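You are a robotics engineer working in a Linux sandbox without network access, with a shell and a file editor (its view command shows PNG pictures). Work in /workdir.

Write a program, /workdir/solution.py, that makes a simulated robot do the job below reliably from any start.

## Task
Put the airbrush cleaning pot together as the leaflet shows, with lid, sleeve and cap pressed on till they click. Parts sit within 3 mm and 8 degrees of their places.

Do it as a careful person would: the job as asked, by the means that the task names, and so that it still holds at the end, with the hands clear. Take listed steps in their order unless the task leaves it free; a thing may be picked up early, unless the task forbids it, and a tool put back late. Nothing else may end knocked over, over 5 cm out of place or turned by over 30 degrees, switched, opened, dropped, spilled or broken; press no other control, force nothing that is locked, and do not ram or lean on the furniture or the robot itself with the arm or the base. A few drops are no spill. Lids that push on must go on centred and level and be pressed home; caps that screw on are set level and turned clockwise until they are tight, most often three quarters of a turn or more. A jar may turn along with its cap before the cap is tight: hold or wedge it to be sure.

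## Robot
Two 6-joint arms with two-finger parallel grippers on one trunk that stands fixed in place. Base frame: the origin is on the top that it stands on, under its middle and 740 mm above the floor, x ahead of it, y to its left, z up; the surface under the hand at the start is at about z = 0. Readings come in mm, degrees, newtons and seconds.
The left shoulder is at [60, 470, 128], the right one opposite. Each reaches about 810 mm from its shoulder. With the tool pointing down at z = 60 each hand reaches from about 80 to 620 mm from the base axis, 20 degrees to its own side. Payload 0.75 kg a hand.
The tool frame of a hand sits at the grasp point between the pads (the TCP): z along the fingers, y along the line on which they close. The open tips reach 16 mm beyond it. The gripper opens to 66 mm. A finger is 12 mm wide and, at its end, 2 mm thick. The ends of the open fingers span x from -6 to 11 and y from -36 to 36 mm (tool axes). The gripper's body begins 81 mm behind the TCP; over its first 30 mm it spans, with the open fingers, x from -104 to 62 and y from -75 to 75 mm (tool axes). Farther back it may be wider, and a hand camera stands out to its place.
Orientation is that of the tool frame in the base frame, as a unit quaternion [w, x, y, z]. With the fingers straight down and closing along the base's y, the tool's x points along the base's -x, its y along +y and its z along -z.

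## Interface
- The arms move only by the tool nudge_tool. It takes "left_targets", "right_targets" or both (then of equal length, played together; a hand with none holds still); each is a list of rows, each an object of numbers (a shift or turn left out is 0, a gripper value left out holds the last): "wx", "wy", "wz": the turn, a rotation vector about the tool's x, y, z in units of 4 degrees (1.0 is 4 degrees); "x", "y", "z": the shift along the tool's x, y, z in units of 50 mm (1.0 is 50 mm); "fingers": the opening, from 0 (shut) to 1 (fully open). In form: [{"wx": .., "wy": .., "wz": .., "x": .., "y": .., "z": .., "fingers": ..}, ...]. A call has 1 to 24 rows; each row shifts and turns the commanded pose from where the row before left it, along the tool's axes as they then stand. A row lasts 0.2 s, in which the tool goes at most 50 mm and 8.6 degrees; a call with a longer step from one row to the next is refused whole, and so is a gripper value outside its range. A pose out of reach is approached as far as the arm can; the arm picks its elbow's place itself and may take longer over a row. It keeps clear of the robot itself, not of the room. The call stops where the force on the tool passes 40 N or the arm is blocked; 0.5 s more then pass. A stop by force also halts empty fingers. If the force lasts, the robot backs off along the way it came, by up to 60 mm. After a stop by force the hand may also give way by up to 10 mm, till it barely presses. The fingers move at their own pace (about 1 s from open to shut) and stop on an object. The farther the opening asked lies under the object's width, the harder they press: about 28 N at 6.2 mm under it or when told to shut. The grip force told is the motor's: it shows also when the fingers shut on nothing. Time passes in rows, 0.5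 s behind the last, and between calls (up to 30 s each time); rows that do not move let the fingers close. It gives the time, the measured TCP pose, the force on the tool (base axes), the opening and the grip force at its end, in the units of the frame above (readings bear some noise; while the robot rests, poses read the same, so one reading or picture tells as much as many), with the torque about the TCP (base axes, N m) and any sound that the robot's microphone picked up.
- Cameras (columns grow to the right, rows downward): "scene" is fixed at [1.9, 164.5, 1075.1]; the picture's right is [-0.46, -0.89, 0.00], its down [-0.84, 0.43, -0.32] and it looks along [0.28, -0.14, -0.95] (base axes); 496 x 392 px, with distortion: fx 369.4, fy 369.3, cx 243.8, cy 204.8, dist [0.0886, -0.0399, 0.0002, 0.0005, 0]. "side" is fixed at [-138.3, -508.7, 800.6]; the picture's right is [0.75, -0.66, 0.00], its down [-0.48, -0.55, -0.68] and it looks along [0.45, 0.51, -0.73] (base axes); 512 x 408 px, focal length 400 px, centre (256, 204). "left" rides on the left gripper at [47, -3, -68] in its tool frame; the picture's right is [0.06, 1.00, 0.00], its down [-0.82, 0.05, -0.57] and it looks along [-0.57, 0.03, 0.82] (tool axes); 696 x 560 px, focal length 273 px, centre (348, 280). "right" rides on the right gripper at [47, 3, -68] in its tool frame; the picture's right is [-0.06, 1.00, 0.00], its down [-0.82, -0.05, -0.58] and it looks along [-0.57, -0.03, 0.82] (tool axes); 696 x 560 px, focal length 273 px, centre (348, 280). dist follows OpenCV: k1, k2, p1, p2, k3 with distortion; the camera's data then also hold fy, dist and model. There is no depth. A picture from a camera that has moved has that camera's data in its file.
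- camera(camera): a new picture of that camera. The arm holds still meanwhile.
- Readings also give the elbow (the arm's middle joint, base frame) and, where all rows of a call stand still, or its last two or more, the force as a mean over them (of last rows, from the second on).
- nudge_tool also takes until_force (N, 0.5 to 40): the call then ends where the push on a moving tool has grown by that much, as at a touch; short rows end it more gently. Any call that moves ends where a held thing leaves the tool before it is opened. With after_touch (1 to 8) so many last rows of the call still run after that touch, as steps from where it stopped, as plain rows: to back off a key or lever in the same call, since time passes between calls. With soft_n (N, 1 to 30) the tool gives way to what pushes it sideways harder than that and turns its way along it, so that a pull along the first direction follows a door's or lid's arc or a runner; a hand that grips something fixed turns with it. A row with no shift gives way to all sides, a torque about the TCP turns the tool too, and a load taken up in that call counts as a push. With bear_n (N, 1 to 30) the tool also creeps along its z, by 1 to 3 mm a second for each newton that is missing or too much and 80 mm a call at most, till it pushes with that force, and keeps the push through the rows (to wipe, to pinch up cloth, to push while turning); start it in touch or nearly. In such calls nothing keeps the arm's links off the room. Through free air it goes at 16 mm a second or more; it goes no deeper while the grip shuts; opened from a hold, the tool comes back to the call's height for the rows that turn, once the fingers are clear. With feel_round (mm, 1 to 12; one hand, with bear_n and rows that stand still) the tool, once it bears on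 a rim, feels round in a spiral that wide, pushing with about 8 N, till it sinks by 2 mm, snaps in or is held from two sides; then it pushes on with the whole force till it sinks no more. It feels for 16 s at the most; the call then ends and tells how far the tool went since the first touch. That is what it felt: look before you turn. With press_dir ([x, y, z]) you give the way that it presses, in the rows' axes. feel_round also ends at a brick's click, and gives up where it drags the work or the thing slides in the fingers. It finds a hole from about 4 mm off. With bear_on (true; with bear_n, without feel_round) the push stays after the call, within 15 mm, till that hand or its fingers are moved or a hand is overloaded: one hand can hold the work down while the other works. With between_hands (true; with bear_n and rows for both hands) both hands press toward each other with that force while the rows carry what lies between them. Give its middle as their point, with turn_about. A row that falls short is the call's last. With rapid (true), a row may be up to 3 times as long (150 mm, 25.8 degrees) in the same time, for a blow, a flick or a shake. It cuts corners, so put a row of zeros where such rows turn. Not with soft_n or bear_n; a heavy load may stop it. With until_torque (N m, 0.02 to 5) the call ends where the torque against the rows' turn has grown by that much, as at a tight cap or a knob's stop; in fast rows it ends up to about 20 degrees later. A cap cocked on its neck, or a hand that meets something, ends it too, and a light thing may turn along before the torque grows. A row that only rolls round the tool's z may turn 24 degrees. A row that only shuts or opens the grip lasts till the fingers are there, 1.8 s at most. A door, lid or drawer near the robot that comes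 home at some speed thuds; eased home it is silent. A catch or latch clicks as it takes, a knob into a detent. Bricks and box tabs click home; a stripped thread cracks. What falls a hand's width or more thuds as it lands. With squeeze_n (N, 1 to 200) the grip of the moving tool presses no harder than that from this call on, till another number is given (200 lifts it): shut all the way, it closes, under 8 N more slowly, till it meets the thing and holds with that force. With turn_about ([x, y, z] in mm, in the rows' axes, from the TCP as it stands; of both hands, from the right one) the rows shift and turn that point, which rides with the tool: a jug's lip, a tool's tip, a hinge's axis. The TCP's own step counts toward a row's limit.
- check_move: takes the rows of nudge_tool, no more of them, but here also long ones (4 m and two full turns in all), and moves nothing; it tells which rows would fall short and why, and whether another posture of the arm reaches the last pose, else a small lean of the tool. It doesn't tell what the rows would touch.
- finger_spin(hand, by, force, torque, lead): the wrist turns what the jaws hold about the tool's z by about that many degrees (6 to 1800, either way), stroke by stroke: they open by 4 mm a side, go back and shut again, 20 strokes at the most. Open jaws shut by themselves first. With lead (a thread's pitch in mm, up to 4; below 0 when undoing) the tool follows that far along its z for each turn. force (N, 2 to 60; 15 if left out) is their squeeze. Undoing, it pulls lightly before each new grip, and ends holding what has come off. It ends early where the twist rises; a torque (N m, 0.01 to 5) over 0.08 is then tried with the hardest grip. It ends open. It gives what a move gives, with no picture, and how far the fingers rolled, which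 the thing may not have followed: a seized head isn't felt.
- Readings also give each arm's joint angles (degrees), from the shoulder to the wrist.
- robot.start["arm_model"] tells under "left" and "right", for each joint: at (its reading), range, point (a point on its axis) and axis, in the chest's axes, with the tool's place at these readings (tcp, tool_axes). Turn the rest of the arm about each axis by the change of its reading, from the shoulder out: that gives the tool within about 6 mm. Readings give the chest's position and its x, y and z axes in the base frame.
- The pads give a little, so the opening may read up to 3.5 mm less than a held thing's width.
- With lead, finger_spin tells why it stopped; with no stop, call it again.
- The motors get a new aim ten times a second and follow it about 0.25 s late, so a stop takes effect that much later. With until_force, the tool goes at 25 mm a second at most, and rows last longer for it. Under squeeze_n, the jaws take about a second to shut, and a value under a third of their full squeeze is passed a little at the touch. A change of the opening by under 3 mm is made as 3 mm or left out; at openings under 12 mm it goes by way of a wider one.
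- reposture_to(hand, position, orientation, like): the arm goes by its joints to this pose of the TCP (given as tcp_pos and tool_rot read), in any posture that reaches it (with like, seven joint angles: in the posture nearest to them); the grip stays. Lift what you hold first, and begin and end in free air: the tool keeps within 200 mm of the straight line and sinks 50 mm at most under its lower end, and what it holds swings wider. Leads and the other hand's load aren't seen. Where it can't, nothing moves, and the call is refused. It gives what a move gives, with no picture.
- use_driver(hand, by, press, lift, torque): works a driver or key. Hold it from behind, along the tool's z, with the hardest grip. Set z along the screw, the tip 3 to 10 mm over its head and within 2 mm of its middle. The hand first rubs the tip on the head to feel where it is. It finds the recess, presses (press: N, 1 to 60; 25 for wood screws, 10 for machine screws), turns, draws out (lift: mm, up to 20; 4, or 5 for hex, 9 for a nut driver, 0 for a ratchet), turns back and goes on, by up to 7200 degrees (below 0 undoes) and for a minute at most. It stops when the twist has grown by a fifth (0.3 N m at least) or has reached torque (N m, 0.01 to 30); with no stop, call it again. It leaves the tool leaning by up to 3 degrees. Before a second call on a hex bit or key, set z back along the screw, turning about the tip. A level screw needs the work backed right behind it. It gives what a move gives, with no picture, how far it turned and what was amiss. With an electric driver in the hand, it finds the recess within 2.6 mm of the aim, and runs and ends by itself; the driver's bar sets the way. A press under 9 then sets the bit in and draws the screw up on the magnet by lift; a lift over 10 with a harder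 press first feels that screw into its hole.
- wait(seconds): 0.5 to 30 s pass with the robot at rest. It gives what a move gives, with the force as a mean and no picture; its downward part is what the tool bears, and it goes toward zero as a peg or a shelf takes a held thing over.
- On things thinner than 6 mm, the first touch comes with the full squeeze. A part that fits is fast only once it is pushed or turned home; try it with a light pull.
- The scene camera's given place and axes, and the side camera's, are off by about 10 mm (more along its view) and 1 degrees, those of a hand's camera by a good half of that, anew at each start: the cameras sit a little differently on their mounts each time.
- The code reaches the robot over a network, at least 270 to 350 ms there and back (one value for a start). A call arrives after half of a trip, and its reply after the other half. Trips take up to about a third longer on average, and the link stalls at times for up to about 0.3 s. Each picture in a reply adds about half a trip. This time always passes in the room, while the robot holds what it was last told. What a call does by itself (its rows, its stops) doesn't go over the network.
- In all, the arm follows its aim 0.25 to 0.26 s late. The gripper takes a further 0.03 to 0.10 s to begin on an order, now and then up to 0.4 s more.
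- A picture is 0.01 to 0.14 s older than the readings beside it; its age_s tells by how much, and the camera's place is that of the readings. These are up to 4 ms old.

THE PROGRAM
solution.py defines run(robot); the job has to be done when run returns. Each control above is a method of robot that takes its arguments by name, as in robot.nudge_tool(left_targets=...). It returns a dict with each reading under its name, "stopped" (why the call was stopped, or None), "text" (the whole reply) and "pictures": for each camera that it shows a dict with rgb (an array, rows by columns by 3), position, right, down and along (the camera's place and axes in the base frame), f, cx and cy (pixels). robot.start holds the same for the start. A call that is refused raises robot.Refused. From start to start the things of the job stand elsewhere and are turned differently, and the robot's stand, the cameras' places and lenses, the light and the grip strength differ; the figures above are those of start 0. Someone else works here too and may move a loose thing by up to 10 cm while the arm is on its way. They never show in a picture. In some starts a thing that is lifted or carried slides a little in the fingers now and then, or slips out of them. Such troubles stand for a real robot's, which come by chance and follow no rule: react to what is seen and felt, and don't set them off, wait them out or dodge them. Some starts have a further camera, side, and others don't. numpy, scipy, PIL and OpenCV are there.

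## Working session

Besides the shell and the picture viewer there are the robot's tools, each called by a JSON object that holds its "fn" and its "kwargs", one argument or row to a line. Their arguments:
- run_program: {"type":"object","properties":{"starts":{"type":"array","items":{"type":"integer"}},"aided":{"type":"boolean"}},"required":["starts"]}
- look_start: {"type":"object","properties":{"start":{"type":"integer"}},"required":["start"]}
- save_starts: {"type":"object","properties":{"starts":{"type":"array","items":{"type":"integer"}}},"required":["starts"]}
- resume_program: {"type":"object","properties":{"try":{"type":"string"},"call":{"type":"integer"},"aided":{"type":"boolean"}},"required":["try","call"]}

Start 0 reads:
time: 0.0
left_tcp_pos: [300.2, 469.9, 326.1]
left_tool_rot: [-0.003, 0.002, 1.0, 0.001]
left_wrist_force: [-0.9, 0.1, 0.2]
left_torque: [-0.03, 0.04, -0.04]
left_grip_width: 66.0
left_grip_force: 0.1
left_joint angles: [0.1, -19.3, 0.0, 90.8, -0.1, 108.9, -0.2]
left_elbow: [17.0, 469.9, 430.9]
right_tcp_pos: [281.1, -310.3, 337.2]
right_tool_rot: [-0.003, 0.0, 1.0, -0.004]
right_wrist_force: [-0.1, 0.0, 0.0]
right_torque: [0.01, 0.0, -0.01]
right_grip_width: 66.0
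right_grip_force: 0.0
right_joint angles: [35.9, -12.5, 0.0, 82.3, -0.1, 110.7, 35.8]
right_elbow: [55.0, -474.1, 433.8]
chest position: [0.1, 0.1, 128.3]
chest axes: [[1.0, 0.0, 0.0], [0.0, 1.0, 0.0], [0.0, 0.0, 1.0]]
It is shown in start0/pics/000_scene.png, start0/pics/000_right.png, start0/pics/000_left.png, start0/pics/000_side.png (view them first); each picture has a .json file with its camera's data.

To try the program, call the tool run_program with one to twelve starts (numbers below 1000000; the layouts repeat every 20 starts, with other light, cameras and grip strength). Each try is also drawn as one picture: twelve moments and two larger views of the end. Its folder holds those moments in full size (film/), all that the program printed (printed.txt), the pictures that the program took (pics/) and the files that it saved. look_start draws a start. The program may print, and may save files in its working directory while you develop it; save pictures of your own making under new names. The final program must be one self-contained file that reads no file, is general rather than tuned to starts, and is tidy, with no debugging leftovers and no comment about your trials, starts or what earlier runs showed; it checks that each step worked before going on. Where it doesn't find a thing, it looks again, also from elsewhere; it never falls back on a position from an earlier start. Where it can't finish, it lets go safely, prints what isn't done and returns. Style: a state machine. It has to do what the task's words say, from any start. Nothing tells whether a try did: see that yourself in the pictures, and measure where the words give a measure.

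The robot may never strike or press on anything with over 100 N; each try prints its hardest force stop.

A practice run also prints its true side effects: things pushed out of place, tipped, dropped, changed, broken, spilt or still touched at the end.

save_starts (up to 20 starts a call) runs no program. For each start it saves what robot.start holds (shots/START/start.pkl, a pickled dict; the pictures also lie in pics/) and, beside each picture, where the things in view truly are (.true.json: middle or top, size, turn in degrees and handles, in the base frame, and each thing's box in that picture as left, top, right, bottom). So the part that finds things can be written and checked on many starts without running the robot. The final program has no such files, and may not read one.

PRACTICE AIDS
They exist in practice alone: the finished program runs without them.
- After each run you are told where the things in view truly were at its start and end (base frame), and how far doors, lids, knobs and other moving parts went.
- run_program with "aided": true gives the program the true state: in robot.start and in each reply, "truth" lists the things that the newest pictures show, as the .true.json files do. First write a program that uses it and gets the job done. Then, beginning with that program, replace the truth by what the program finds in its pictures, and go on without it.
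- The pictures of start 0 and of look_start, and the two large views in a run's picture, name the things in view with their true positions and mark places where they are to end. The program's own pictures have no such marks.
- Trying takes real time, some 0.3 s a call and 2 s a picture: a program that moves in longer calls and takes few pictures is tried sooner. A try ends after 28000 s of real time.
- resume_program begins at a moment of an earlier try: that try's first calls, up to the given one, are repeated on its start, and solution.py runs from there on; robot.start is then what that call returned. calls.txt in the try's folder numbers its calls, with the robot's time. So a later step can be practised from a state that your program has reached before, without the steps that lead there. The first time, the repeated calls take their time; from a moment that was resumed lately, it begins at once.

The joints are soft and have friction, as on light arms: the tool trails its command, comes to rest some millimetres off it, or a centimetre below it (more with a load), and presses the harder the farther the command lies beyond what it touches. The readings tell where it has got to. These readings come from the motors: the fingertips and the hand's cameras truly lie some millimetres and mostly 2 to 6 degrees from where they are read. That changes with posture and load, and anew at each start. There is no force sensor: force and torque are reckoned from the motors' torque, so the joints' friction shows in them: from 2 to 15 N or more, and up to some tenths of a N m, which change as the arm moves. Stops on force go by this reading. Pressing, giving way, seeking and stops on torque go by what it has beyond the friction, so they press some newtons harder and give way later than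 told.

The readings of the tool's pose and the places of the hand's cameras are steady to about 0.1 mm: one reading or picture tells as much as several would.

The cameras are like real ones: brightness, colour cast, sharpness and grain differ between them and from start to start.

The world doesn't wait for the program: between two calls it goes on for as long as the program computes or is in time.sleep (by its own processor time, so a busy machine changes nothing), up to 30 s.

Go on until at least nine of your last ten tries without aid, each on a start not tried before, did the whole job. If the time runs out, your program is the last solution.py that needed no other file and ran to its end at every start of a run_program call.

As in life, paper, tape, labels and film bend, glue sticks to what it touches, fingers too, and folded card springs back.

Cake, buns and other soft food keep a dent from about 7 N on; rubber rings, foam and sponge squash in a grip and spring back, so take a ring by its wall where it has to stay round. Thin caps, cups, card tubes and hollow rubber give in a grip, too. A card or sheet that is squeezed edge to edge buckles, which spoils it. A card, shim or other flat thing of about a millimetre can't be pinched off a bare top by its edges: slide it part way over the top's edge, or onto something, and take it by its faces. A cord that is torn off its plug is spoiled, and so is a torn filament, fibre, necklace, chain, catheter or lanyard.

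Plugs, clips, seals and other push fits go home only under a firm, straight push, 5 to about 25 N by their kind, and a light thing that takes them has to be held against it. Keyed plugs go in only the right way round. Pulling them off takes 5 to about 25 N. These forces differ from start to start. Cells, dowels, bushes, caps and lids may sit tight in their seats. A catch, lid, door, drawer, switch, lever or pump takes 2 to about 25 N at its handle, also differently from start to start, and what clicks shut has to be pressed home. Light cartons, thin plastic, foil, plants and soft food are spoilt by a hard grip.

```bash
cd /workdir; ls -laR . | head -60; for f in start0/pics/*.json; do echo $f; cat $f; echo; done; nproc; free -g; python3 -V; python3 -c "import cv2, scipy, numpy; print(cv2.__version__, scipy.__version__, numpy.__version__)"
```

```text
.:
total 16
drwxr-xr-x  4 agent agent 4096 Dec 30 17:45 .
drwxr-xr-x 22 root  root  4096 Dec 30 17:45 ..
drwxr-xr-x  2 agent agent 4096 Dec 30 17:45 pics
drwxr-xr-x  3 agent agent 4096 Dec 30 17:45 start0

./pics:
total 8
drwxr-xr-x 2 agent agent 4096 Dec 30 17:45 .
drwxr-xr-x 4 agent agent 4096 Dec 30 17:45 ..

./start0:
total 12
drwxr-xr-x 3 agent agent 4096 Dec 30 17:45 .
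drwxr-xr-x 4 agent agent 4096 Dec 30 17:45 ..
drwxr-xr-x 2 agent agent 4096 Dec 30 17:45 pics

./start0/pics:
total 1540
drwxr-xr-x 2 agent agent   4096 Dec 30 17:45 .
drwxr-xr-x 3 agent agent   4096 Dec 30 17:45 ..
-rw-r--r-- 1 agent agent    195 Jan  1  1970 000_left.json
-rw-r--r-- 1 agent agent 422701 Jan  1  1970 000_left.png
-rw-r--r-- 1 agent agent    197 Jan  1  1970 000_right.json
-rw-r--r-- 1 agent agent 523235 Jan  1  1970 000_right.png
-rw-r--r-- 1 agent agent    270 Jan  1  1970 000_scene.json
-rw-r--r-- 1 agent agent 255198 Jan  1  1970 000_scene.png
-rw-r--r-- 1 agent agent    197 Jan  1  1970 000_side.json
-rw-r--r-- 1 agent agent 341546 Jan  1  1970 000_side.png
start0/pics/000_left.json
{"position": [252.6, 467.1, 395.1], "right": [-0.0558, 0.9985, 0.0018], "down": [0.8203, 0.0448, 0.5702], "along": [0.5693, 0.0333, -0.8215], "f": 273.0, "cx": 348.0, "cy": 280.0, "age_s": 0.027}
start0/pics/000_right.json
{"position": [235.1, -307.7, 406.0], "right": [0.0589, 0.9982, -0.0074], "down": [0.8202, -0.0441, 0.5703], "along": [0.569, -0.0397, -0.8214], "f": 273.0, "cx": 348.0, "cy": 280.0, "age_s": 0.019}
start0/pics/000_scene.json
{"position": [1.9, 164.5, 1075.1], "right": [-0.456, -0.89, 0.0], "down": [-0.8445, 0.4327, -0.3155], "along": [0.2808, -0.1439, -0.9489], "f": 369.4, "cx": 243.8, "cy": 204.8, "fy": 369.3, "dist": [0.0886, -0.0399, 0.0002, 0.0005, 0], "model": "radial", "age_s": 0.085}
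start0/pics/000_side.json
{"position": [-138.3, -508.7, 800.6], "right": [0.7549, -0.6559, 0.0], "down": [-0.4797, -0.5522, -0.6819], "along": [0.4472, 0.5147, -0.7315], "f": 399.5, "cx": 256.0, "cy": 204.0, "age_s": 0.096}
2
               total        used        free      shared  buff/cache   available
Mem:               3           0           3           0           0           3
Swap:              0           0           0
Python 3.13.15
4.12.0 1.16.1 2.3.5
```

View /workdir/start0/pics/000_scene.png

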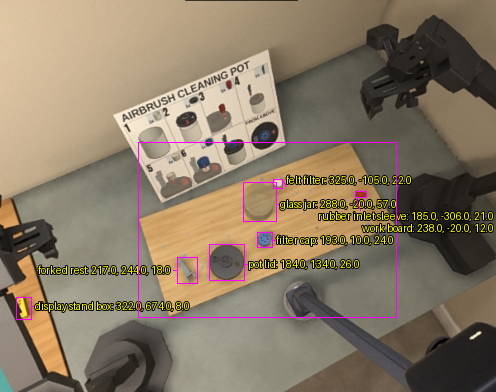

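View /workdir/start0/pics/000_right.png

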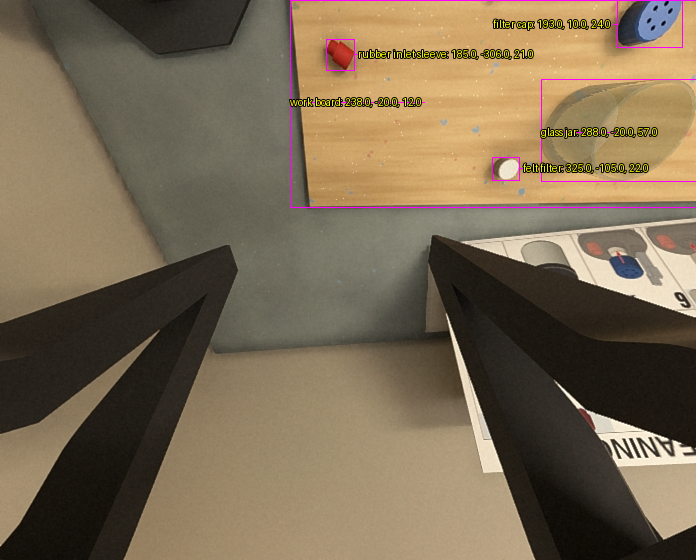

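View /workdir/start0/pics/000_left.png

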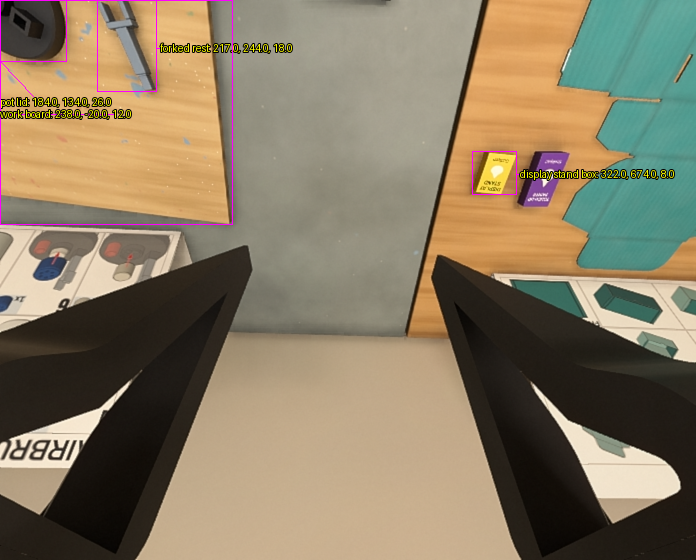

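View /workdir/start0/pics/000_side.png

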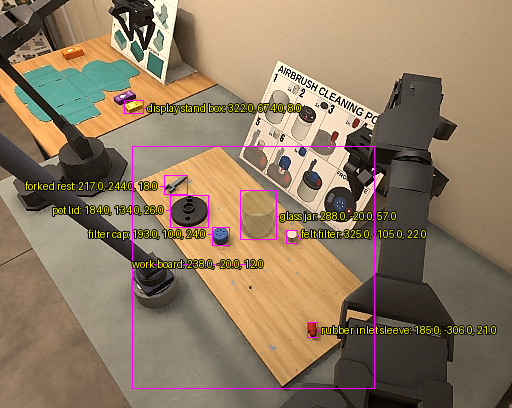

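{"fn": "save_starts", "kwargs": {
  "starts": [0,1,2,3,4,5,6,7,8,9,10,11,12,13,14,15,16,17,18,19]
}}

```text
shots/0: start.pkl, pics/000_scene.true.json, pics/000_right.true.json, pics/000_left.true.json, pics/000_side.true.json
shots/1: start.pkl, pics/000_scene.true.json, pics/000_right.true.json, pics/000_left.true.json, pics/000_side.true.json
shots/2: start.pkl, pics/000_scene.true.json, pics/000_right.true.json, pics/000_left.true.json, pics/000_side.true.json
shots/3: start.pkl, pics/000_scene.true.json, pics/000_right.true.json, pics/000_left.true.json, pics/000_side.true.json
shots/4: start.pkl, pics/000_scene.true.json, pics/000_right.true.json, pics/000_left.true.json, pics/000_side.true.json
shots/5: start.pkl, pics/000_scene.true.json, pics/000_right.true.json, pics/000_left.true.json, pics/000_side.true.json
shots/6: start.pkl, pics/000_scene.true.json, pics/000_right.true.json, pics/000_left.true.json, pics/000_side.true.json
shots/7: start.pkl, pics/000_scene.true.json, pics/000_right.true.json, pics/000_left.true.json, pics/000_side.true.json
shots/8: start.pkl, pics/000_scene.true.json, pics/000_right.true.json, pics/000_left.true.json, pics/000_side.true.json
shots/9: start.pkl, pics/000_scene.true.json, pics/000_right.true.json, pics/000_left.true.json, pics/000_side.true.json
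shots/10: start.pkl, pics/000_scene.true.json, pics/000_right.true.json, pics/000_left.true.json, pics/000_side.true.json
shots/11: start.pkl, pics/000_scene.true.json, pics/000_right.true.json, pics/000_left.true.json, pics/000_side.true.json
shots/12: start.pkl, pics/000_scene.true.json, pics/000_right.true.json, pics/000_left.true.json, pics/000_side.true.json
shots/13: start.pkl, pics/000_scene.true.json, pics/000_right.true.json, pics/000_left.true.json, pics/000_side.true.json
shots/14: start.pkl, pics/000_scene.true.json, pics/000_right.true.json, pics/000_left.true.json, pics/000_side.true.json
shots/15: start.pkl, pics/000_scene.true.json, pics/000_right.true.json, pics/000_left.true.json, pics/000_side.true.json
shots/16: start.pkl, pics/000_scene.true.json, pics/000_right.true.json, pics/000_left.true.json, pics/000_side.true.json
shots/17: start.pkl, pics/000_scene.true.json, pics/000_right.true.json, pics/000_left.true.json, pics/000_side.true.json
shots/18: start.pkl, pics/000_scene.true.json, pics/000_right.true.json, pics/000_left.true.json, pics/000_side.true.json
shots/19: start.pkl, pics/000_scene.true.json, pics/000_right.true.json, pics/000_left.true.json, pics/000_side.true.json
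```

```bash
cd /workdir; ls shots/0/pics shots/1/pics; cat shots/0/pics/000_scene.true.json; echo; python3 -c "
import pickle
s=pickle.load(open('shots/0/start.pkl','rb'))
for k,v in s.items():
    if k=='pictures':
        for c,p in v.items(): print(c,{a:(b if a!='rgb' else b.shape) for a,b in p.items()})
    else: print(k,':',v)
"
```

```text
shots/0/pics:
000_left.json
000_left.png
000_left.true.json
000_right.json
000_right.png
000_right.true.json
000_scene.json
000_scene.png
000_scene.true.json
000_side.json
000_side.png
000_side.true.json

shots/1/pics:
000_left.json
000_left.png
000_left.true.json
000_right.json
000_right.png
000_right.true.json
000_scene.json
000_scene.png
000_scene.true.json
000_side.json
000_side.png
000_side.true.json
{"time_s": 0.0, "things": [{"name": "glass jar", "centre": [288.0, -20.0, 57.0], "size": [88.0, 88.0, 90.0], "yaw": 87.0, "tilt": 0, "foot_top_z": [12.0, 102.0], "box": [243, 182, 276, 221]}, {"name": "forked rest", "centre": [217.0, 244.0, 18.0], "size": [12.0, 26.0, 72.0], "yaw": -170.0, "tilt": 90, "foot_top_z": [12.0, 24.0], "box": [177, 257, 197, 283]}, {"name": "felt filter", "centre": [325.0, -105.0, 22.0], "size": [24.0, 24.0, 20.0], "yaw": -39.0, "tilt": 0, "foot_top_z": [12.0, 32.0], "box": [273, 179, 282, 188]}, {"name": "pot lid", "centre": [184.0, 134.0, 26.0], "size": [97.0, 97.0, 28.0], "yaw": -130.0, "tilt": 0, "foot_top_z": [12.0, 40.0], "box": [209, 244, 244, 280]}, {"name": "rubber inlet sleeve", "centre": [185.0, -306.0, 21.0], "size": [19.0, 18.0, 27.0], "yaw": 143.0, "tilt": 90, "foot_top_z": [12.0, 30.0], "box": [355, 191, 366, 197]}, {"name": "filter cap", "centre": [193.0, 10.0, 24.0], "size": [39.0, 39.0, 24.0], "yaw": 47.0, "tilt": 0, "foot_top_z": [12.0, 36.0], "box": [257, 232, 272, 247]}, {"name":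 "display stand box", "centre": [322.0, 674.0, 8.0], "size": [36.0, 50.0, 16.0], "yaw": -92.0, "tilt": 0, "foot_top_z": [0.0, 16.0], "box": [16, 297, 31, 319]}, {"name": "work board", "centre": [238.0, -20.0, 12.0], "size": [680.0, 290.0, 24.0], "yaw": -95.0, "tilt": 0, "foot_top_z": [0.0, 24.0], "box": [138, 142, 396, 317]}]}
stopped : None
text : time: 0.0
left_tcp_pos: [300.2, 469.9, 326.1]
left_tool_rot: [-0.003, 0.002, 1.0, 0.001]
left_wrist_force: [-0.9, 0.1, 0.2]
left_torque: [-0.03, 0.04, -0.04]
left_grip_width: 66.0
left_grip_force: 0.1
left_joint angles: [0.1, -19.3, 0.0, 90.8, -0.1, 108.9, -0.2]
left_elbow: [17.0, 469.9, 430.9]
right_tcp_pos: [281.1, -310.3, 337.2]
right_tool_rot: [-0.003, 0.0, 1.0, -0.004]
right_wrist_force: [-0.1, 0.0, 0.0]
right_torque: [0.01, 0.0, -0.01]
right_grip_width: 66.0
right_grip_force: 0.0
right_joint angles: [35.9, -12.5, 0.0, 82.3, -0.1, 110.7, 35.8]
right_elbow: [55.0, -474.1, 433.8]
chest position: [0.1, 0.1, 128.3]
chest axes: [[1.0, 0.0, 0.0], [0.0, 1.0, 0.0], [0.0, 0.0, 1.0]]
time : 0.0
left_tcp_pos : [300.2, 469.9, 326.1]
left_tool_rot : [-0.003, 0.002, 1.0, 0.001]
left_wrist_force : [-0.9, 0.1, 0.2]
left_torque : [-0.03, 0.04, -0.04]
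left_grip_width : 66.0
left_grip_force : 0.1
left_joint angles : [0.1, -19.3, 0.0, 90.8, -0.1, 108.9, -0.2]
left_elbow : [17.0, 469.9, 430.9]
right_tcp_pos : [281.1, -310.3, 337.2]
right_tool_rot : [-0.003, 0.0, 1.0, -0.004]
right_wrist_force : [-0.1, 0.0, 0.0]
right_torque : [0.01, 0.0, -0.01]
right_grip_width : 66.0
right_grip_force : 0.0
right_joint angles : [35.9, -12.5, 0.0, 82.3, -0.1, 110.7, 35.8]
right_elbow : [55.0, -474.1, 433.8]
chest position : [0.1, 0.1, 128.3]
chest axes : [[1.0, 0.0, 0.0], [0.0, 1.0, 0.0], [0.0, 0.0, 1.0]]
scene {'position': array([   1.9,  164.5, 1075.1]), 'right': array([-0.456, -0.89 ,  0.   ]), 'down': array([-0.8445,  0.4327, -0.3155]), 'along': array([ 0.2808, -0.1439, -0.9489]), 'f': 369.4, 'cx': 243.8, 'cy': 204.8, 'fy': 369.3, 'dist': array([ 0.0886, -0.0399,  0.0002,  0.0005,  0.    ]), 'model': 'radial', 'age_s': 0.085, 'rgb': (392, 496, 3)}
right {'position': array([ 235.1, -307.7,  406. ]), 'right': array([ 0.0589,  0.9982, -0.0074]), 'down': array([ 0.8202, -0.0441,  0.5703]), 'along': array([ 0.569 , -0.0397, -0.8214]), 'f': 273.0, 'cx': 348.0, 'cy': 280.0, 'age_s': 0.019, 'rgb': (560, 696, 3)}
left {'position': array([252.6, 467.1, 395.1]), 'right': array([-0.0558,  0.9985,  0.0018]), 'down': array([0.8203, 0.0448, 0.5702]), 'along': array([ 0.5693,  0.0333, -0.8215]), 'f': 273.0, 'cx': 348.0, 'cy': 280.0, 'age_s': 0.027, 'rgb': (560, 696, 3)}
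side {'position': array([-138.3, -508.7,  800.6]), 'right': array([ 0.7549, -0.6559,  0.    ]), 'down': array([-0.4797, -0.5522, -0.6819]), 'along': array([ 0.4472,  0.5147, -0.7315]), 'f': 399.5, 'cx': 256.0, 'cy': 204.0, 'age_s': 0.096, 'rgb': (408, 512, 3)}
arm_model : {'left': {'at': [0.1, -19.27, 0.0, 90.82, -0.09, 108.89, -0.21], 'range': [[-175.0, 175.0], [-104.0, 70.0], [0.0, 0.0], [2.0, 178.0], [-175.0, 175.0], [-105.0, 126.0], [-175.0, 175.0]], 'point': [[60.0, 470.0, -48.0], [60.0, 470.0, 0.0], [60.0, 470.0, 0.0], [17.2, 470.1, 302.9], [206.9, 469.7, 366.2], [301.8, 469.6, 397.8], [301.0, 469.7, 293.1]], 'axis': [[0.0, 0.0, -1.0], [0.0018, 1.0, 0.0], [0.0, 0.0, 0.0], [0.0018, 1.0, 0.0], [-0.9486, 0.0017, -0.3164], [0.0012, 1.0, 0.0016], [0.0078, -0.0016, 1.0]], 'slides': [False, False, False, False, False, False, False], 'tcp': [300.3, 469.9, 198.1], 'tool_axes': [[-1.0, 0.0042, 0.007], [0.0042, 1.0, 0.0015], [-0.007, 0.0016, -1.0]]}, 'right': {'at': [35.89, -12.5, 0.0, 82.35, -0.07, 110.73, 35.8], 'range': [[-175.0, 175.0], [-104.0, 70.0], [0.0, 0.0], [2.0, 178.0], [-175.0, 175.0], [-105.0, 126.0], [-175.0, 175.0]], 'point': [[60.0, -470.0, -48.0], [60.0, -470.0, 0.0], [60.0, -470.0, 0.0], [54.5, -474.0, 305.8], [206.6, -363.9, 374.7], [282.7, -308.9, 409.1], [281.9, -309.6, 304.4]], 'axis': [[0.0, 0.0, 1.0], [-0.5863, 0.8101, 0.0], [0.0, 0.0, 0.0], [-0.5863, 0.8101, 0.0], [0.7606, 0.5504, 0.3444], [-0.5859, 0.8104, -0.0011], [-0.0076, -0.0068, -0.9999]], 'slides': [False, False, False, False, False, False, False], 'tcp': [281.2, -310.2, 209.4], 'tool_axes': [[-1.0, -0.0003, 0.0068], [-0.0004, 1.0, -0.0068], [-0.0068, -0.0068, -1.0]]}}
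```

```bash
cd /workdir; mkdir -p my; cat > my/mont.py <<'E'
import pickle, json, numpy as np, cv2
ims=[]
for i in range(20):
    s=pickle.load(open(f'shots/{i}/start.pkl','rb'))
    print(i, [ (k, s[k]['rgb'].shape, s[k]['f'], np.round(s[k]['position'])) for k in ('scene','side') if k in s], s['left_tcp_pos'], s['right_tcp_pos'], s['chest position'], s['left_elbow'])
    T={}
    for c in ('scene','side','left','right'):
        try:
            for t in json.load(open(f'shots/{i}/pics/000_{c}.true.json'))['things']: T[t['name']]=t
        except FileNotFoundError: pass
    for n,t in sorted(T.items()): print('    ',n,t['centre'],t['size'],t['yaw'],t['tilt'],t['foot_top_z'], {k:v for k,v in t.items() if k not in ('name','centre','size','yaw','tilt','foot_top_z','box')})
    im=np.zeros((500,640,3),np.uint8); r=s['scene']['rgb'][:500,:640]; im[:r.shape[0],:r.shape[1]]=r
    cv2.putText(im,str(i),(5,25),0,1,(255,255,0),2)
    ims.append(im[:400,:500])
for k in range(0,20,6):
    g=ims[k:k+6]
    while len(g)<6: g.append(np.zeros_like(g[0]))
    cv2.imwrite(f'my/m{k}.png', np.vstack([np.hstack(g[:3]),np.hstack(g[3:])])[:,:,::-1])
E
python3 my/mont.py
```

```text
0 [] [300.2, 469.9, 326.1] [281.1, -310.3, 337.2] [0.1, 0.1, 128.3] [17.0, 469.9, 430.9]
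     display stand box [322.0, 674.0, 8.0] [36.0, 50.0, 16.0] -92.0 0 [0.0, 16.0] {}
     felt filter [325.0, -105.0, 22.0] [24.0, 24.0, 20.0] -39.0 0 [12.0, 32.0] {}
     filter cap [193.0, 10.0, 24.0] [39.0, 39.0, 24.0] 47.0 0 [12.0, 36.0] {}
     forked rest [217.0, 244.0, 18.0] [12.0, 26.0, 72.0] -170.0 90 [12.0, 24.0] {}
     glass jar [288.0, -20.0, 57.0] [88.0, 88.0, 90.0] 87.0 0 [12.0, 102.0] {}
     pot lid [184.0, 134.0, 26.0] [97.0, 97.0, 28.0] -130.0 0 [12.0, 40.0] {}
     rubber inlet sleeve [185.0, -306.0, 21.0] [19.0, 18.0, 27.0] 143.0 90 [12.0, 30.0] {}
     work board [238.0, -20.0, 12.0] [680.0, 290.0, 24.0] -95.0 0 [0.0, 24.0] {}Traceback (most recent call last):
  File "/workdir/my/mont.py", line 12, in <module>
    im=np.zeros((500,640,3),np.uint8); r=s['scene']['rgb'][:500,:640]; im[:r.shape[0],:r.shape[1]]=r
                                         ~^^^^^^^^^
KeyError: 'scene'
```

```bash
cd /workdir; sed -i "s/s\[k\]\[/s['pictures'][k][/g; s/if k in s\]/if k in s['pictures']]/; s/s\['scene'\]/s['pictures']['scene']/" my/mont.py; python3 my/mont.py | sed 's/ {}//'
```

```text
0 [('scene', (392, 496, 3), 369.4, array([   2.,  164., 1075.])), ('side', (408, 512, 3), 399.5, array([-138., -509.,  801.]))] [300.2, 469.9, 326.1] [281.1, -310.3, 337.2] [0.1, 0.1, 128.3] [17.0, 469.9, 430.9]
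     display stand box [322.0, 674.0, 8.0] [36.0, 50.0, 16.0] -92.0 0 [0.0, 16.0]
     felt filter [325.0, -105.0, 22.0] [24.0, 24.0, 20.0] -39.0 0 [12.0, 32.0]
     filter cap [193.0, 10.0, 24.0] [39.0, 39.0, 24.0] 47.0 0 [12.0, 36.0]
     forked rest [217.0, 244.0, 18.0] [12.0, 26.0, 72.0] -170.0 90 [12.0, 24.0]
     glass jar [288.0, -20.0, 57.0] [88.0, 88.0, 90.0] 87.0 0 [12.0, 102.0]
     pot lid [184.0, 134.0, 26.0] [97.0, 97.0, 28.0] -130.0 0 [12.0, 40.0]
     rubber inlet sleeve [185.0, -306.0, 21.0] [19.0, 18.0, 27.0] 143.0 90 [12.0, 30.0]
     work board [238.0, -20.0, 12.0] [680.0, 290.0, 24.0] -95.0 0 [0.0, 24.0]
1 [('scene', (392, 496, 3), 423.9, array([  18., -142.,  934.])), ('side', (408, 512, 3), 450.6, array([ 601., -452.,  748.]))] [336.7, 110.5, 251.5] [280.1, -216.7, 305.1] [0.2, 0.2, 128.1] [160.0, 340.1, 385.8]
     cleaning pot leaflet [631.0, -25.0, 133.0] [420.0, 193.0, 265.0] -92.0 0 [0.0, 265.0]
     felt filter [295.0, -64.0, 22.0] [24.0, 24.0, 20.0] -163.0 0 [12.0, 32.0]
     filter cap [426.0, 76.0, 24.0] [39.0, 39.0, 24.0] -41.0 0 [12.0, 36.0]
     forked rest [314.0, 278.0, 18.0] [12.0, 26.0, 72.0] -163.0 90 [12.0, 24.0]
     glass jar [296.0, 39.0, 57.0] [88.0, 88.0, 90.0] 96.0 0 [12.0, 102.0]
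     pot lid [330.0, 167.0, 26.0] [97.0, 97.0, 28.0] -90.0 0 [12.0, 40.0]
     rubber inlet sleeve [284.0, -222.0, 21.0] [19.0, 18.0, 27.0] -74.0 90 [12.0, 30.0]
     work board [361.0, 18.0, 12.0] [680.0, 290.0, 24.0] -90.0 0 [0.0, 24.0]
2 [('scene', (392, 496, 3), 461.5, array([   2., -103.,  961.])), ('side', (408, 512, 3), 560.5, array([-274.,  529.,  652.]))] [282.3, 68.1, 287.9] [310.2, -171.5, 253.4] [0.0, 0.1, 128.0] [149.9, 307.0, 371.1]
     cleaning pot leaflet [521.0, 3.0, 133.0] [420.0, 193.0, 265.0] -92.0 0 [0.0, 265.0]
     felt filter [348.0, -105.0, 22.0] [24.0, 24.0, 20.0] -105.0 0 [12.0, 32.0]
     filter cap [307.0, 110.0, 24.0] [39.0, 39.0, 24.0] 36.0 0 [12.0, 36.0]
     forked rest [207.0, 259.0, 18.0] [12.0, 26.0, 72.0] -165.0 90 [12.0, 24.0]
     glass jar [334.0, 11.0, 57.0] [88.0, 88.0, 90.0] -103.0 0 [12.0, 102.0]
     pot lid [210.0, 160.0, 26.0] [97.0, 97.0, 28.0] -79.0 0 [12.0, 40.0]
     rubber inlet sleeve [170.0, -99.0, 21.0] [19.0, 18.0, 27.0] -180.0 90 [12.0, 30.0]
     work board [254.0, -2.0, 12.0] [680.0, 290.0, 24.0] -90.0 0 [0.0, 24.0]
3 [('scene', (392, 496, 3), 461.2, array([  6.,  75., 984.])), ('side', (408, 512, 3), 560.5, array([-311.,  808.,  872.]))] [343.7, 87.2, 250.9] [321.3, -148.6, 252.4] [-0.0, 0.0, 127.8] [174.0, 316.1, 366.9]
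     cleaning pot leaflet [528.0, -12.0, 133.0] [420.0, 193.0, 265.0] -90.0 0 [0.0, 265.0]
     felt filter [235.0, 170.0, 22.0] [24.0, 24.0, 20.0] 29.0 0 [12.0, 32.0]
     filter cap [325.0, -162.0, 24.0] [39.0, 39.0, 24.0] -45.0 0 [12.0, 36.0]
     forked rest [203.0, 286.0, 18.0] [12.0, 26.0, 72.0] -164.0 90 [12.0, 24.0]
     glass jar [348.0, 13.0, 57.0] [88.0, 88.0, 90.0] 26.0 0 [12.0, 102.0]
     pot lid [208.0, 78.0, 26.0] [97.0, 97.0, 28.0] 76.0 0 [12.0, 40.0]
     rubber inlet sleeve [220.0, -265.0, 21.0] [19.0, 18.0, 27.0] -89.0 90 [12.0, 30.0]
     work board [255.0, 27.0, 12.0] [680.0, 290.0, 24.0] -88.0 0 [0.0, 24.0]
4 [('scene', (392, 496, 3), 465.0, array([ 48., -41., 989.])), ('side', (408, 512, 3), 560.5, array([-269., -479.,  624.]))] [289.9, 16.8, 250.5] [333.3, -253.4, 253.2] [0.1, 0.0, 128.1] [171.0, 251.1, 310.0]
     cleaning pot leaflet [529.0, -22.0, 133.0] [420.0, 193.0, 265.0] -90.0 0 [0.0, 265.0]
     felt filter [303.0, -166.0, 22.0] [24.0, 24.0, 20.0] 126.0 0 [12.0, 32.0]
     filter cap [348.0, -108.0, 24.0] [39.0, 39.0, 24.0] 179.0 0 [12.0, 36.0]
     forked rest [200.0, 289.0, 18.0] [12.0, 26.0, 72.0] -164.0 90 [12.0, 24.0]
     glass jar [250.0, -8.0, 57.0] [88.0, 88.0, 90.0] -129.0 0 [12.0, 102.0]
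     pot lid [214.0, 155.0, 26.0] [97.0, 97.0, 28.0] 15.0 0 [12.0, 40.0]
     rubber inlet sleeve [175.0, -136.0, 21.0] [19.0, 18.0, 27.0] 155.0 90 [12.0, 30.0]
     work board [251.0, 29.0, 12.0] [680.0, 290.0, 24.0] -89.0 0 [0.0, 24.0]
5 [('scene', (392, 496, 3), 387.9, array([  11.,  124., 1065.])), ('side', (408, 512, 3), 560.5, array([-338., -501., 1160.]))] [300.5, 470.2, 325.6] [260.7, -327.5, 374.7] [0.1, -0.1, 127.9] [16.9, 470.0, 431.1]
     display stand box [322.0, 674.0, 8.0] [36.0, 50.0, 16.0] -92.0 0 [0.0, 16.0]
     felt filter [334.0, -91.0, 22.0] [24.0, 24.0, 20.0] -41.0 0 [12.0, 32.0]
     filter cap [320.0, 22.0, 24.0] [39.0, 39.0, 24.0] -59.0 0 [12.0, 36.0]
     forked rest [208.0, 249.0, 18.0] [12.0, 26.0, 72.0] -167.0 90 [12.0, 24.0]
     glass jar [356.0, -186.0, 57.0] [88.0, 88.0, 90.0] 126.0 0 [12.0, 102.0]
     pot lid [189.0, 107.0, 26.0] [97.0, 97.0, 28.0] -86.0 0 [12.0, 40.0]
     rubber inlet sleeve [183.0, -142.0, 26.0] [19.0, 18.0, 27.0] -90.0 0 [12.0, 39.0]
6 [('scene', (392, 496, 3), 534.0, array([-114., -174., 1292.])), ('side', (408, 512, 3), 466.6, array([478., 558., 743.]))] [288.3, 35.2, 250.8] [367.2, -341.3, 253.2] [-0.0, 0.0, 127.9] [158.0, 283.2, 349.0]
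     cleaning pot leaflet [627.0, 28.0, 133.0] [420.0, 193.0, 265.0] -89.0 0 [0.0, 265.0]
     felt filter [451.0, -158.0, 22.0] [24.0, 24.0, 20.0] -161.0 0 [12.0, 32.0]
     filter cap [292.0, -146.0, 24.0] [39.0, 39.0, 24.0] 55.0 0 [12.0, 36.0]
     forked rest [271.0, 270.0, 18.0] [12.0, 26.0, 72.0] -161.0 90 [12.0, 24.0]
     glass jar [298.0, -22.0, 57.0] [88.0, 88.0, 90.0] -155.0 0 [12.0, 102.0]
     pot lid [323.0, 140.0, 26.0] [97.0, 97.0, 28.0] 31.0 0 [12.0, 40.0]
     rubber inlet sleeve [286.0, -305.0, 21.0] [19.0, 18.0, 27.0] -164.0 90 [12.0, 30.0]
     work board [330.0, 12.0, 12.0] [680.0, 290.0, 24.0] -87.0 0 [0.0, 24.0]
7 [('scene', (392, 496, 3), 337.9, array([ -47.,   -0., 1028.])), ('side', (408, 512, 3), 502.2, array([358., 643., 834.]))] [300.2, 470.1, 325.7] [300.2, -292.3, 332.4] [-0.0, -0.0, 127.9] [17.0, 470.0, 431.0]
     display stand box [322.0, 674.0, 8.0] [36.0, 50.0, 16.0] -92.0 0 [0.0, 16.0]
     felt filter [344.0, -75.0, 22.0] [24.0, 24.0, 20.0] 126.0 0 [12.0, 32.0]
     filter cap [326.0, 14.0, 24.0] [39.0, 39.0, 24.0] 18.0 0 [12.0, 36.0]
     forked rest [177.0, 288.0, 18.0] [12.0, 26.0, 72.0] -162.0 90 [12.0, 24.0]
     glass jar [191.0, -48.0, 57.0] [88.0, 88.0, 90.0] 97.0 0 [12.0, 102.0]
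     pot lid [291.0, 184.0, 26.0] [97.0, 97.0, 28.0] -39.0 0 [12.0, 40.0]
     rubber inlet sleeve [183.0, -206.0, 21.0] [19.0, 18.0, 27.0] -111.0 90 [12.0, 30.0]
8 [('scene', (392, 496, 3), 394.3, array([ 106.,  152., 1034.])), ('side', (408, 512, 3), 536.5, array([ -23., -423.,  822.]))] [396.2, 470.3, 280.0] [366.6, -316.7, 282.8] [-0.1, 0.1, 128.0] [102.0, 470.0, 430.9]
     cleaning pot leaflet [615.0, -62.0, 133.0] [420.0, 193.0, 265.0] -90.0 0 [0.0, 265.0]
     display stand box [422.0, 674.0, 8.0] [36.0, 50.0, 16.0] -92.0 0 [0.0, 16.0]
     felt filter [359.0, -158.0, 22.0] [24.0, 24.0, 20.0] -179.0 0 [12.0, 32.0]
     filter cap [305.0, -163.0, 24.0] [39.0, 39.0, 24.0] -58.0 0 [12.0, 36.0]
     forked rest [310.0, 300.0, 18.0] [12.0, 26.0, 72.0] -167.0 90 [12.0, 24.0]
     glass jar [326.0, 0.0, 57.0] [88.0, 88.0, 90.0] -137.0 0 [12.0, 102.0]
     pot lid [409.0, 170.0, 26.0] [97.0, 97.0, 28.0] -112.0 0 [12.0, 40.0]
     rubber inlet sleeve [305.0, -250.0, 21.0] [19.0, 18.0, 27.0] 21.0 90 [12.0, 30.0]
9 [('scene', (392, 496, 3), 439.1, array([  94.,   38., 1007.])), ('side', (408, 512, 3), 560.5, array([-503.,  954., 1195.]))] [288.7, 29.2, 251.2] [407.7, -331.2, 252.9] [-0.1, 0.0, 128.0] [162.1, 273.9, 339.9]
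     cleaning pot leaflet [523.0, 56.0, 133.0] [420.0, 193.0, 265.0] -92.0 0 [0.0, 265.0]
     felt filter [208.0, 43.0, 22.0] [24.0, 24.0, 20.0] -48.0 0 [12.0, 32.0]
     filter cap [198.0, -182.0, 24.0] [39.0, 39.0, 24.0] 40.0 0 [12.0, 36.0]
     forked rest [211.0, 247.0, 18.0] [12.0, 26.0, 72.0] -167.0 90 [12.0, 24.0]
     glass jar [294.0, -72.0, 57.0] [88.0, 88.0, 90.0] 5.0 0 [12.0, 102.0]
     pot lid [273.0, 142.0, 26.0] [97.0, 97.0, 28.0] 129.0 0 [12.0, 40.0]
     rubber inlet sleeve [327.0, -237.0, 21.0] [19.0, 18.0, 27.0] -29.0 90 [12.0, 30.0]
     work board [251.0, -14.0, 12.0] [680.0, 290.0, 24.0] -91.0 0 [0.0, 24.0]
10 [('scene', (392, 496, 3), 488.1, array([ 29.,  -9., 975.])), ('side', (408, 512, 3), 504.0, array([ 596., -300.,  860.]))] [321.2, 149.5, 251.6] [325.6, -140.2, 251.8] [-0.0, 0.2, 128.1] [134.9, 377.9, 409.9]
     cleaning pot leaflet [633.0, -12.0, 133.0] [420.0, 193.0, 265.0] -90.0 0 [0.0, 265.0]
     felt filter [402.0, 72.0, 22.0] [24.0, 24.0, 20.0] -23.0 0 [12.0, 32.0]
     filter cap [371.0, -126.0, 24.0] [39.0, 39.0, 24.0] 159.0 0 [12.0, 36.0]
     forked rest [302.0, 271.0, 18.0] [12.0, 26.0, 72.0] -164.0 90 [12.0, 24.0]
     glass jar [361.0, -18.0, 57.0] [88.0, 88.0, 90.0] 101.0 0 [12.0, 102.0]
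     pot lid [318.0, 160.0, 26.0] [97.0, 97.0, 28.0] -89.0 0 [12.0, 40.0]
     rubber inlet sleeve [282.0, -120.0, 26.0] [19.0, 18.0, 27.0] -89.0 0 [12.0, 39.0]
     work board [351.0, 11.0, 12.0] [680.0, 290.0, 24.0] -89.0 0 [0.0, 24.0]
11 [('scene', (392, 496, 3), 500.0, array([ 94.,   1., 981.])), ('side', (408, 512, 3), 502.7, array([-225.,  542.,  626.]))] [350.2, 56.4, 250.8] [290.4, -203.1, 298.6] [0.1, 0.1, 128.1] [197.0, 274.9, 320.0]
     cleaning pot leaflet [528.0, -12.0, 133.0] [420.0, 193.0, 265.0] -90.0 0 [0.0, 265.0]
     felt filter [369.0, -68.0, 22.0] [24.0, 24.0, 20.0] -13.0 0 [12.0, 32.0]
     filter cap [205.0, -147.0, 24.0] [39.0, 39.0, 24.0] 38.0 0 [12.0, 36.0]
     forked rest [220.0, 294.0, 18.0] [12.0, 26.0, 72.0] -164.0 90 [12.0, 24.0]
     glass jar [211.0, 4.0, 57.0] [88.0, 88.0, 90.0] -23.0 0 [12.0, 102.0]
     pot lid [255.0, 181.0, 26.0] [97.0, 97.0, 28.0] -105.0 0 [12.0, 40.0]
     rubber inlet sleeve [265.0, -234.0, 21.0] [19.0, 18.0, 27.0] -168.0 90 [12.0, 30.0]
     work board [264.0, 34.0, 12.0] [680.0, 290.0, 24.0] -90.0 0 [0.0, 24.0]
12 [('scene', (392, 496, 3), 422.1, array([ 88.,  -4., 995.])), ('side', (408, 512, 3), 560.5, array([-496.,  737.,  772.]))] [283.5, 61.4, 272.8] [327.8, -259.9, 287.8] [0.0, -0.1, 127.9] [149.0, 306.9, 371.0]
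     cleaning pot leaflet [532.0, -36.0, 133.0] [420.0, 193.0, 265.0] -90.0 0 [0.0, 265.0]
     felt filter [281.0, -223.0, 22.0] [24.0, 24.0, 20.0] 34.0 0 [12.0, 32.0]
     filter cap [369.0, -92.0, 24.0] [39.0, 39.0, 24.0] -72.0 0 [12.0, 36.0]
     forked rest [211.0, 256.0, 18.0] [12.0, 26.0, 72.0] -164.0 90 [12.0, 24.0]
     glass jar [278.0, -67.0, 57.0] [88.0, 88.0, 90.0] 165.0 0 [12.0, 102.0]
     pot lid [288.0, 115.0, 26.0] [97.0, 97.0, 28.0] 90.0 0 [12.0, 40.0]
     rubber inlet sleeve [178.0, 125.0, 21.0] [19.0, 18.0, 27.0] 100.0 90 [12.0, 30.0]
     work board [261.0, -4.0, 12.0] [680.0, 290.0, 24.0] -89.0 0 [0.0, 24.0]
13 [('scene', (392, 496, 3), 534.0, array([ 382.,  132., 1419.])), ('side', (408, 512, 3), 488.4, array([-112.,  463.,  926.]))] [300.3, 470.0, 325.6] [247.0, -338.3, 377.8] [0.1, 0.1, 128.0] [17.1, 470.1, 431.0]
     display stand box [322.0, 674.0, 8.0] [36.0, 50.0, 16.0] -92.0 0 [0.0, 16.0]
     felt filter [312.0, -185.0, 22.0] [24.0, 24.0, 20.0] 48.0 0 [12.0, 32.0]
     filter cap [340.0, -66.0, 24.0] [39.0, 39.0, 24.0] 81.0 0 [12.0, 36.0]
     forked rest [205.0, 224.0, 18.0] [12.0, 26.0, 72.0] -163.0 90 [12.0, 24.0]
     glass jar [218.0, -96.0, 57.0] [88.0, 88.0, 90.0] 143.0 0 [12.0, 102.0]
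     pot lid [185.0, 84.0, 26.0] [97.0, 97.0, 28.0] -156.0 0 [12.0, 40.0]
     rubber inlet sleeve [339.0, -268.0, 21.0] [19.0, 18.0, 27.0] -142.0 90 [12.0, 30.0]
14 [('scene', (392, 496, 3), 534.0, array([-214.,   19., 1268.])), ('side', (408, 512, 3), 560.5, array([ 421., 1284., 1043.]))] [290.0, 19.1, 250.5] [299.5, -188.4, 253.1] [-0.1, 0.1, 128.0] [168.9, 257.0, 319.0]
     cleaning pot leaflet [563.0, 60.0, 133.0] [420.0, 193.0, 265.0] -89.0 0 [0.0, 265.0]
     felt filter [328.0, 16.0, 22.0] [24.0, 24.0, 20.0] 32.0 0 [12.0, 32.0]
     filter cap [391.0, -218.0, 24.0] [39.0, 39.0, 24.0] -91.0 0 [12.0, 36.0]
     forked rest [253.0, 216.0, 18.0] [12.0, 26.0, 72.0] -165.0 90 [12.0, 24.0]
     glass jar [317.0, -104.0, 57.0] [88.0, 88.0, 90.0] 39.0 0 [12.0, 102.0]
     pot lid [268.0, 105.0, 26.0] [97.0, 97.0, 28.0] -90.0 0 [12.0, 40.0]
     rubber inlet sleeve [221.0, -115.0, 21.0] [19.0, 18.0, 27.0] -29.0 90 [12.0, 30.0]
     work board [298.0, -45.0, 12.0] [680.0, 290.0, 24.0] -90.0 0 [0.0, 24.0]
15 [('scene', (392, 496, 3), 459.7, array([ 158.,    4., 1010.])), ('side', (408, 512, 3), 560.5, array([-345.,  816.,  766.]))] [348.3, 66.5, 250.8] [378.9, -296.7, 253.0] [-0.1, 0.0, 128.0] [188.2, 291.9, 340.9]
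     cleaning pot leaflet [570.0, -104.0, 133.0] [420.0, 193.0, 265.0] -92.0 0 [0.0, 265.0]
     felt filter [260.0, -39.0, 22.0] [24.0, 24.0, 20.0] -89.0 0 [12.0, 32.0]
     filter cap [312.0, -224.0, 24.0] [39.0, 39.0, 24.0] 164.0 0 [12.0, 36.0]
     forked rest [252.0, 236.0, 18.0] [12.0, 26.0, 72.0] -166.0 90 [12.0, 24.0]
     glass jar [395.0, -96.0, 57.0] [88.0, 88.0, 90.0] -102.0 0 [12.0, 102.0]
     pot lid [310.0, 118.0, 26.0] [97.0, 97.0, 28.0] 77.0 0 [12.0, 40.0]
     rubber inlet sleeve [224.0, -29.0, 21.0] [19.0, 18.0, 27.0] -69.0 90 [12.0, 30.0]
     work board [298.0, -25.0, 12.0] [680.0, 290.0, 24.0] -90.0 0 [0.0, 24.0]
16 [('scene', (392, 496, 3), 388.9, array([-106.,  -15., 1084.])), ('side', (408, 512, 3), 516.6, array([ 470., -501.,  914.]))] [396.3, 469.8, 299.2] [377.0, -406.2, 302.6] [0.2, 0.2, 127.9] [105.9, 469.8, 430.1]
     display stand box [322.0, 674.0, 8.0] [36.0, 50.0, 16.0] -92.0 0 [0.0, 16.0]
     felt filter [201.0, -89.0, 22.0] [24.0, 24.0, 20.0] -142.0 0 [12.0, 32.0]
     filter cap [304.0, -184.0, 24.0] [39.0, 39.0, 24.0] -171.0 0 [12.0, 36.0]
     forked rest [221.0, 280.0, 18.0] [12.0, 26.0, 72.0] -166.0 90 [12.0, 24.0]
     glass jar [340.0, -9.0, 57.0] [88.0, 88.0, 90.0] 4.0 0 [12.0, 102.0]
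     pot lid [309.0, 171.0, 26.0] [97.0, 97.0, 28.0] -101.0 0 [12.0, 40.0]
     rubber inlet sleeve [211.0, -261.0, 21.0] [19.0, 18.0, 27.0] 177.0 90 [12.0, 30.0]
17 [('scene', (392, 496, 3), 534.0, array([508.,  -0., 984.])), ('side', (408, 512, 3), 541.3, array([ -44., -400.,  795.]))] [288.9, 30.5, 250.5] [391.4, -310.0, 253.1] [-0.1, -0.0, 128.0] [161.1, 276.1, 341.9]
     cleaning pot leaflet [620.0, 10.0, 133.0] [420.0, 193.0, 265.0] -89.0 0 [0.0, 265.0]
     felt filter [424.0, -164.0, 22.0] [24.0, 24.0, 20.0] 28.0 0 [12.0, 32.0]
     filter cap [338.0, -80.0, 24.0] [39.0, 39.0, 24.0] -80.0 0 [12.0, 36.0]
     forked rest [292.0, 282.0, 18.0] [12.0, 26.0, 72.0] -166.0 90 [12.0, 24.0]
     glass jar [443.0, -53.0, 57.0] [88.0, 88.0, 90.0] 20.0 0 [12.0, 102.0]
     pot lid [351.0, 178.0, 26.0] [97.0, 97.0, 28.0] -26.0 0 [12.0, 40.0]
     rubber inlet sleeve [368.0, -252.0, 21.0] [19.0, 18.0, 27.0] 129.0 90 [12.0, 30.0]
     work board [339.0, 22.0, 12.0] [680.0, 290.0, 24.0] -90.0 0 [0.0, 24.0]
18 [('scene', (392, 496, 3), 467.1, array([ 45., -64., 956.])), ('side', (408, 512, 3), 515.7, array([519., 558., 733.]))] [288.6, 37.9, 278.7] [334.2, -252.3, 275.9] [-0.0, -0.1, 127.9] [168.9, 263.9, 326.1]
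     cleaning pot leaflet [627.0, -12.0, 133.0] [420.0, 193.0, 265.0] -90.0 0 [0.0, 265.0]
     felt filter [408.0, -185.0, 22.0] [24.0, 24.0, 20.0] -171.0 0 [12.0, 32.0]
     filter cap [322.0, -129.0, 24.0] [39.0, 39.0, 24.0] 78.0 0 [12.0, 36.0]
     forked rest [316.0, 275.0, 18.0] [12.0, 26.0, 72.0] -169.0 90 [12.0, 24.0]
     glass jar [433.0, -36.0, 57.0] [88.0, 88.0, 90.0] 158.0 0 [12.0, 102.0]
     pot lid [356.0, 131.0, 26.0] [97.0, 97.0, 28.0] -16.0 0 [12.0, 40.0]
     rubber inlet sleeve [272.0, -114.0, 26.0] [19.0, 18.0, 27.0] -93.0 0 [12.0, 39.0]
     work board [348.0, 13.0, 12.0] [680.0, 290.0, 24.0] -93.0 0 [0.0, 24.0]
19 [('scene', (392, 496, 3), 363.8, array([ -86., -283., 1082.])), ('side', (408, 512, 3), 553.3, array([-525.,  642., 1107.]))] [396.6, 469.6, 270.4] [362.7, -463.0, 275.7] [0.1, 0.0, 128.0] [101.0, 469.8, 430.9]
     display stand box [322.0, 674.0, 8.0] [36.0, 50.0, 16.0] -92.0 0 [0.0, 16.0]
     felt filter [330.0, 9.0, 22.0] [24.0, 24.0, 20.0] 152.0 0 [12.0, 32.0]
     filter cap [228.0, -25.0, 24.0] [39.0, 39.0, 24.0] 40.0 0 [12.0, 36.0]
     forked rest [199.0, 252.0, 18.0] [12.0, 26.0, 72.0] -166.0 90 [12.0, 24.0]
     glass jar [335.0, -190.0, 57.0] [88.0, 88.0, 90.0] 130.0 0 [12.0, 102.0]
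     pot lid [291.0, 130.0, 26.0] [97.0, 97.0, 28.0] 41.0 0 [12.0, 40.0]
     rubber inlet sleeve [169.0, -317.0, 21.0] [19.0, 18.0, 27.0] 151.0 90 [12.0, 30.0]
```

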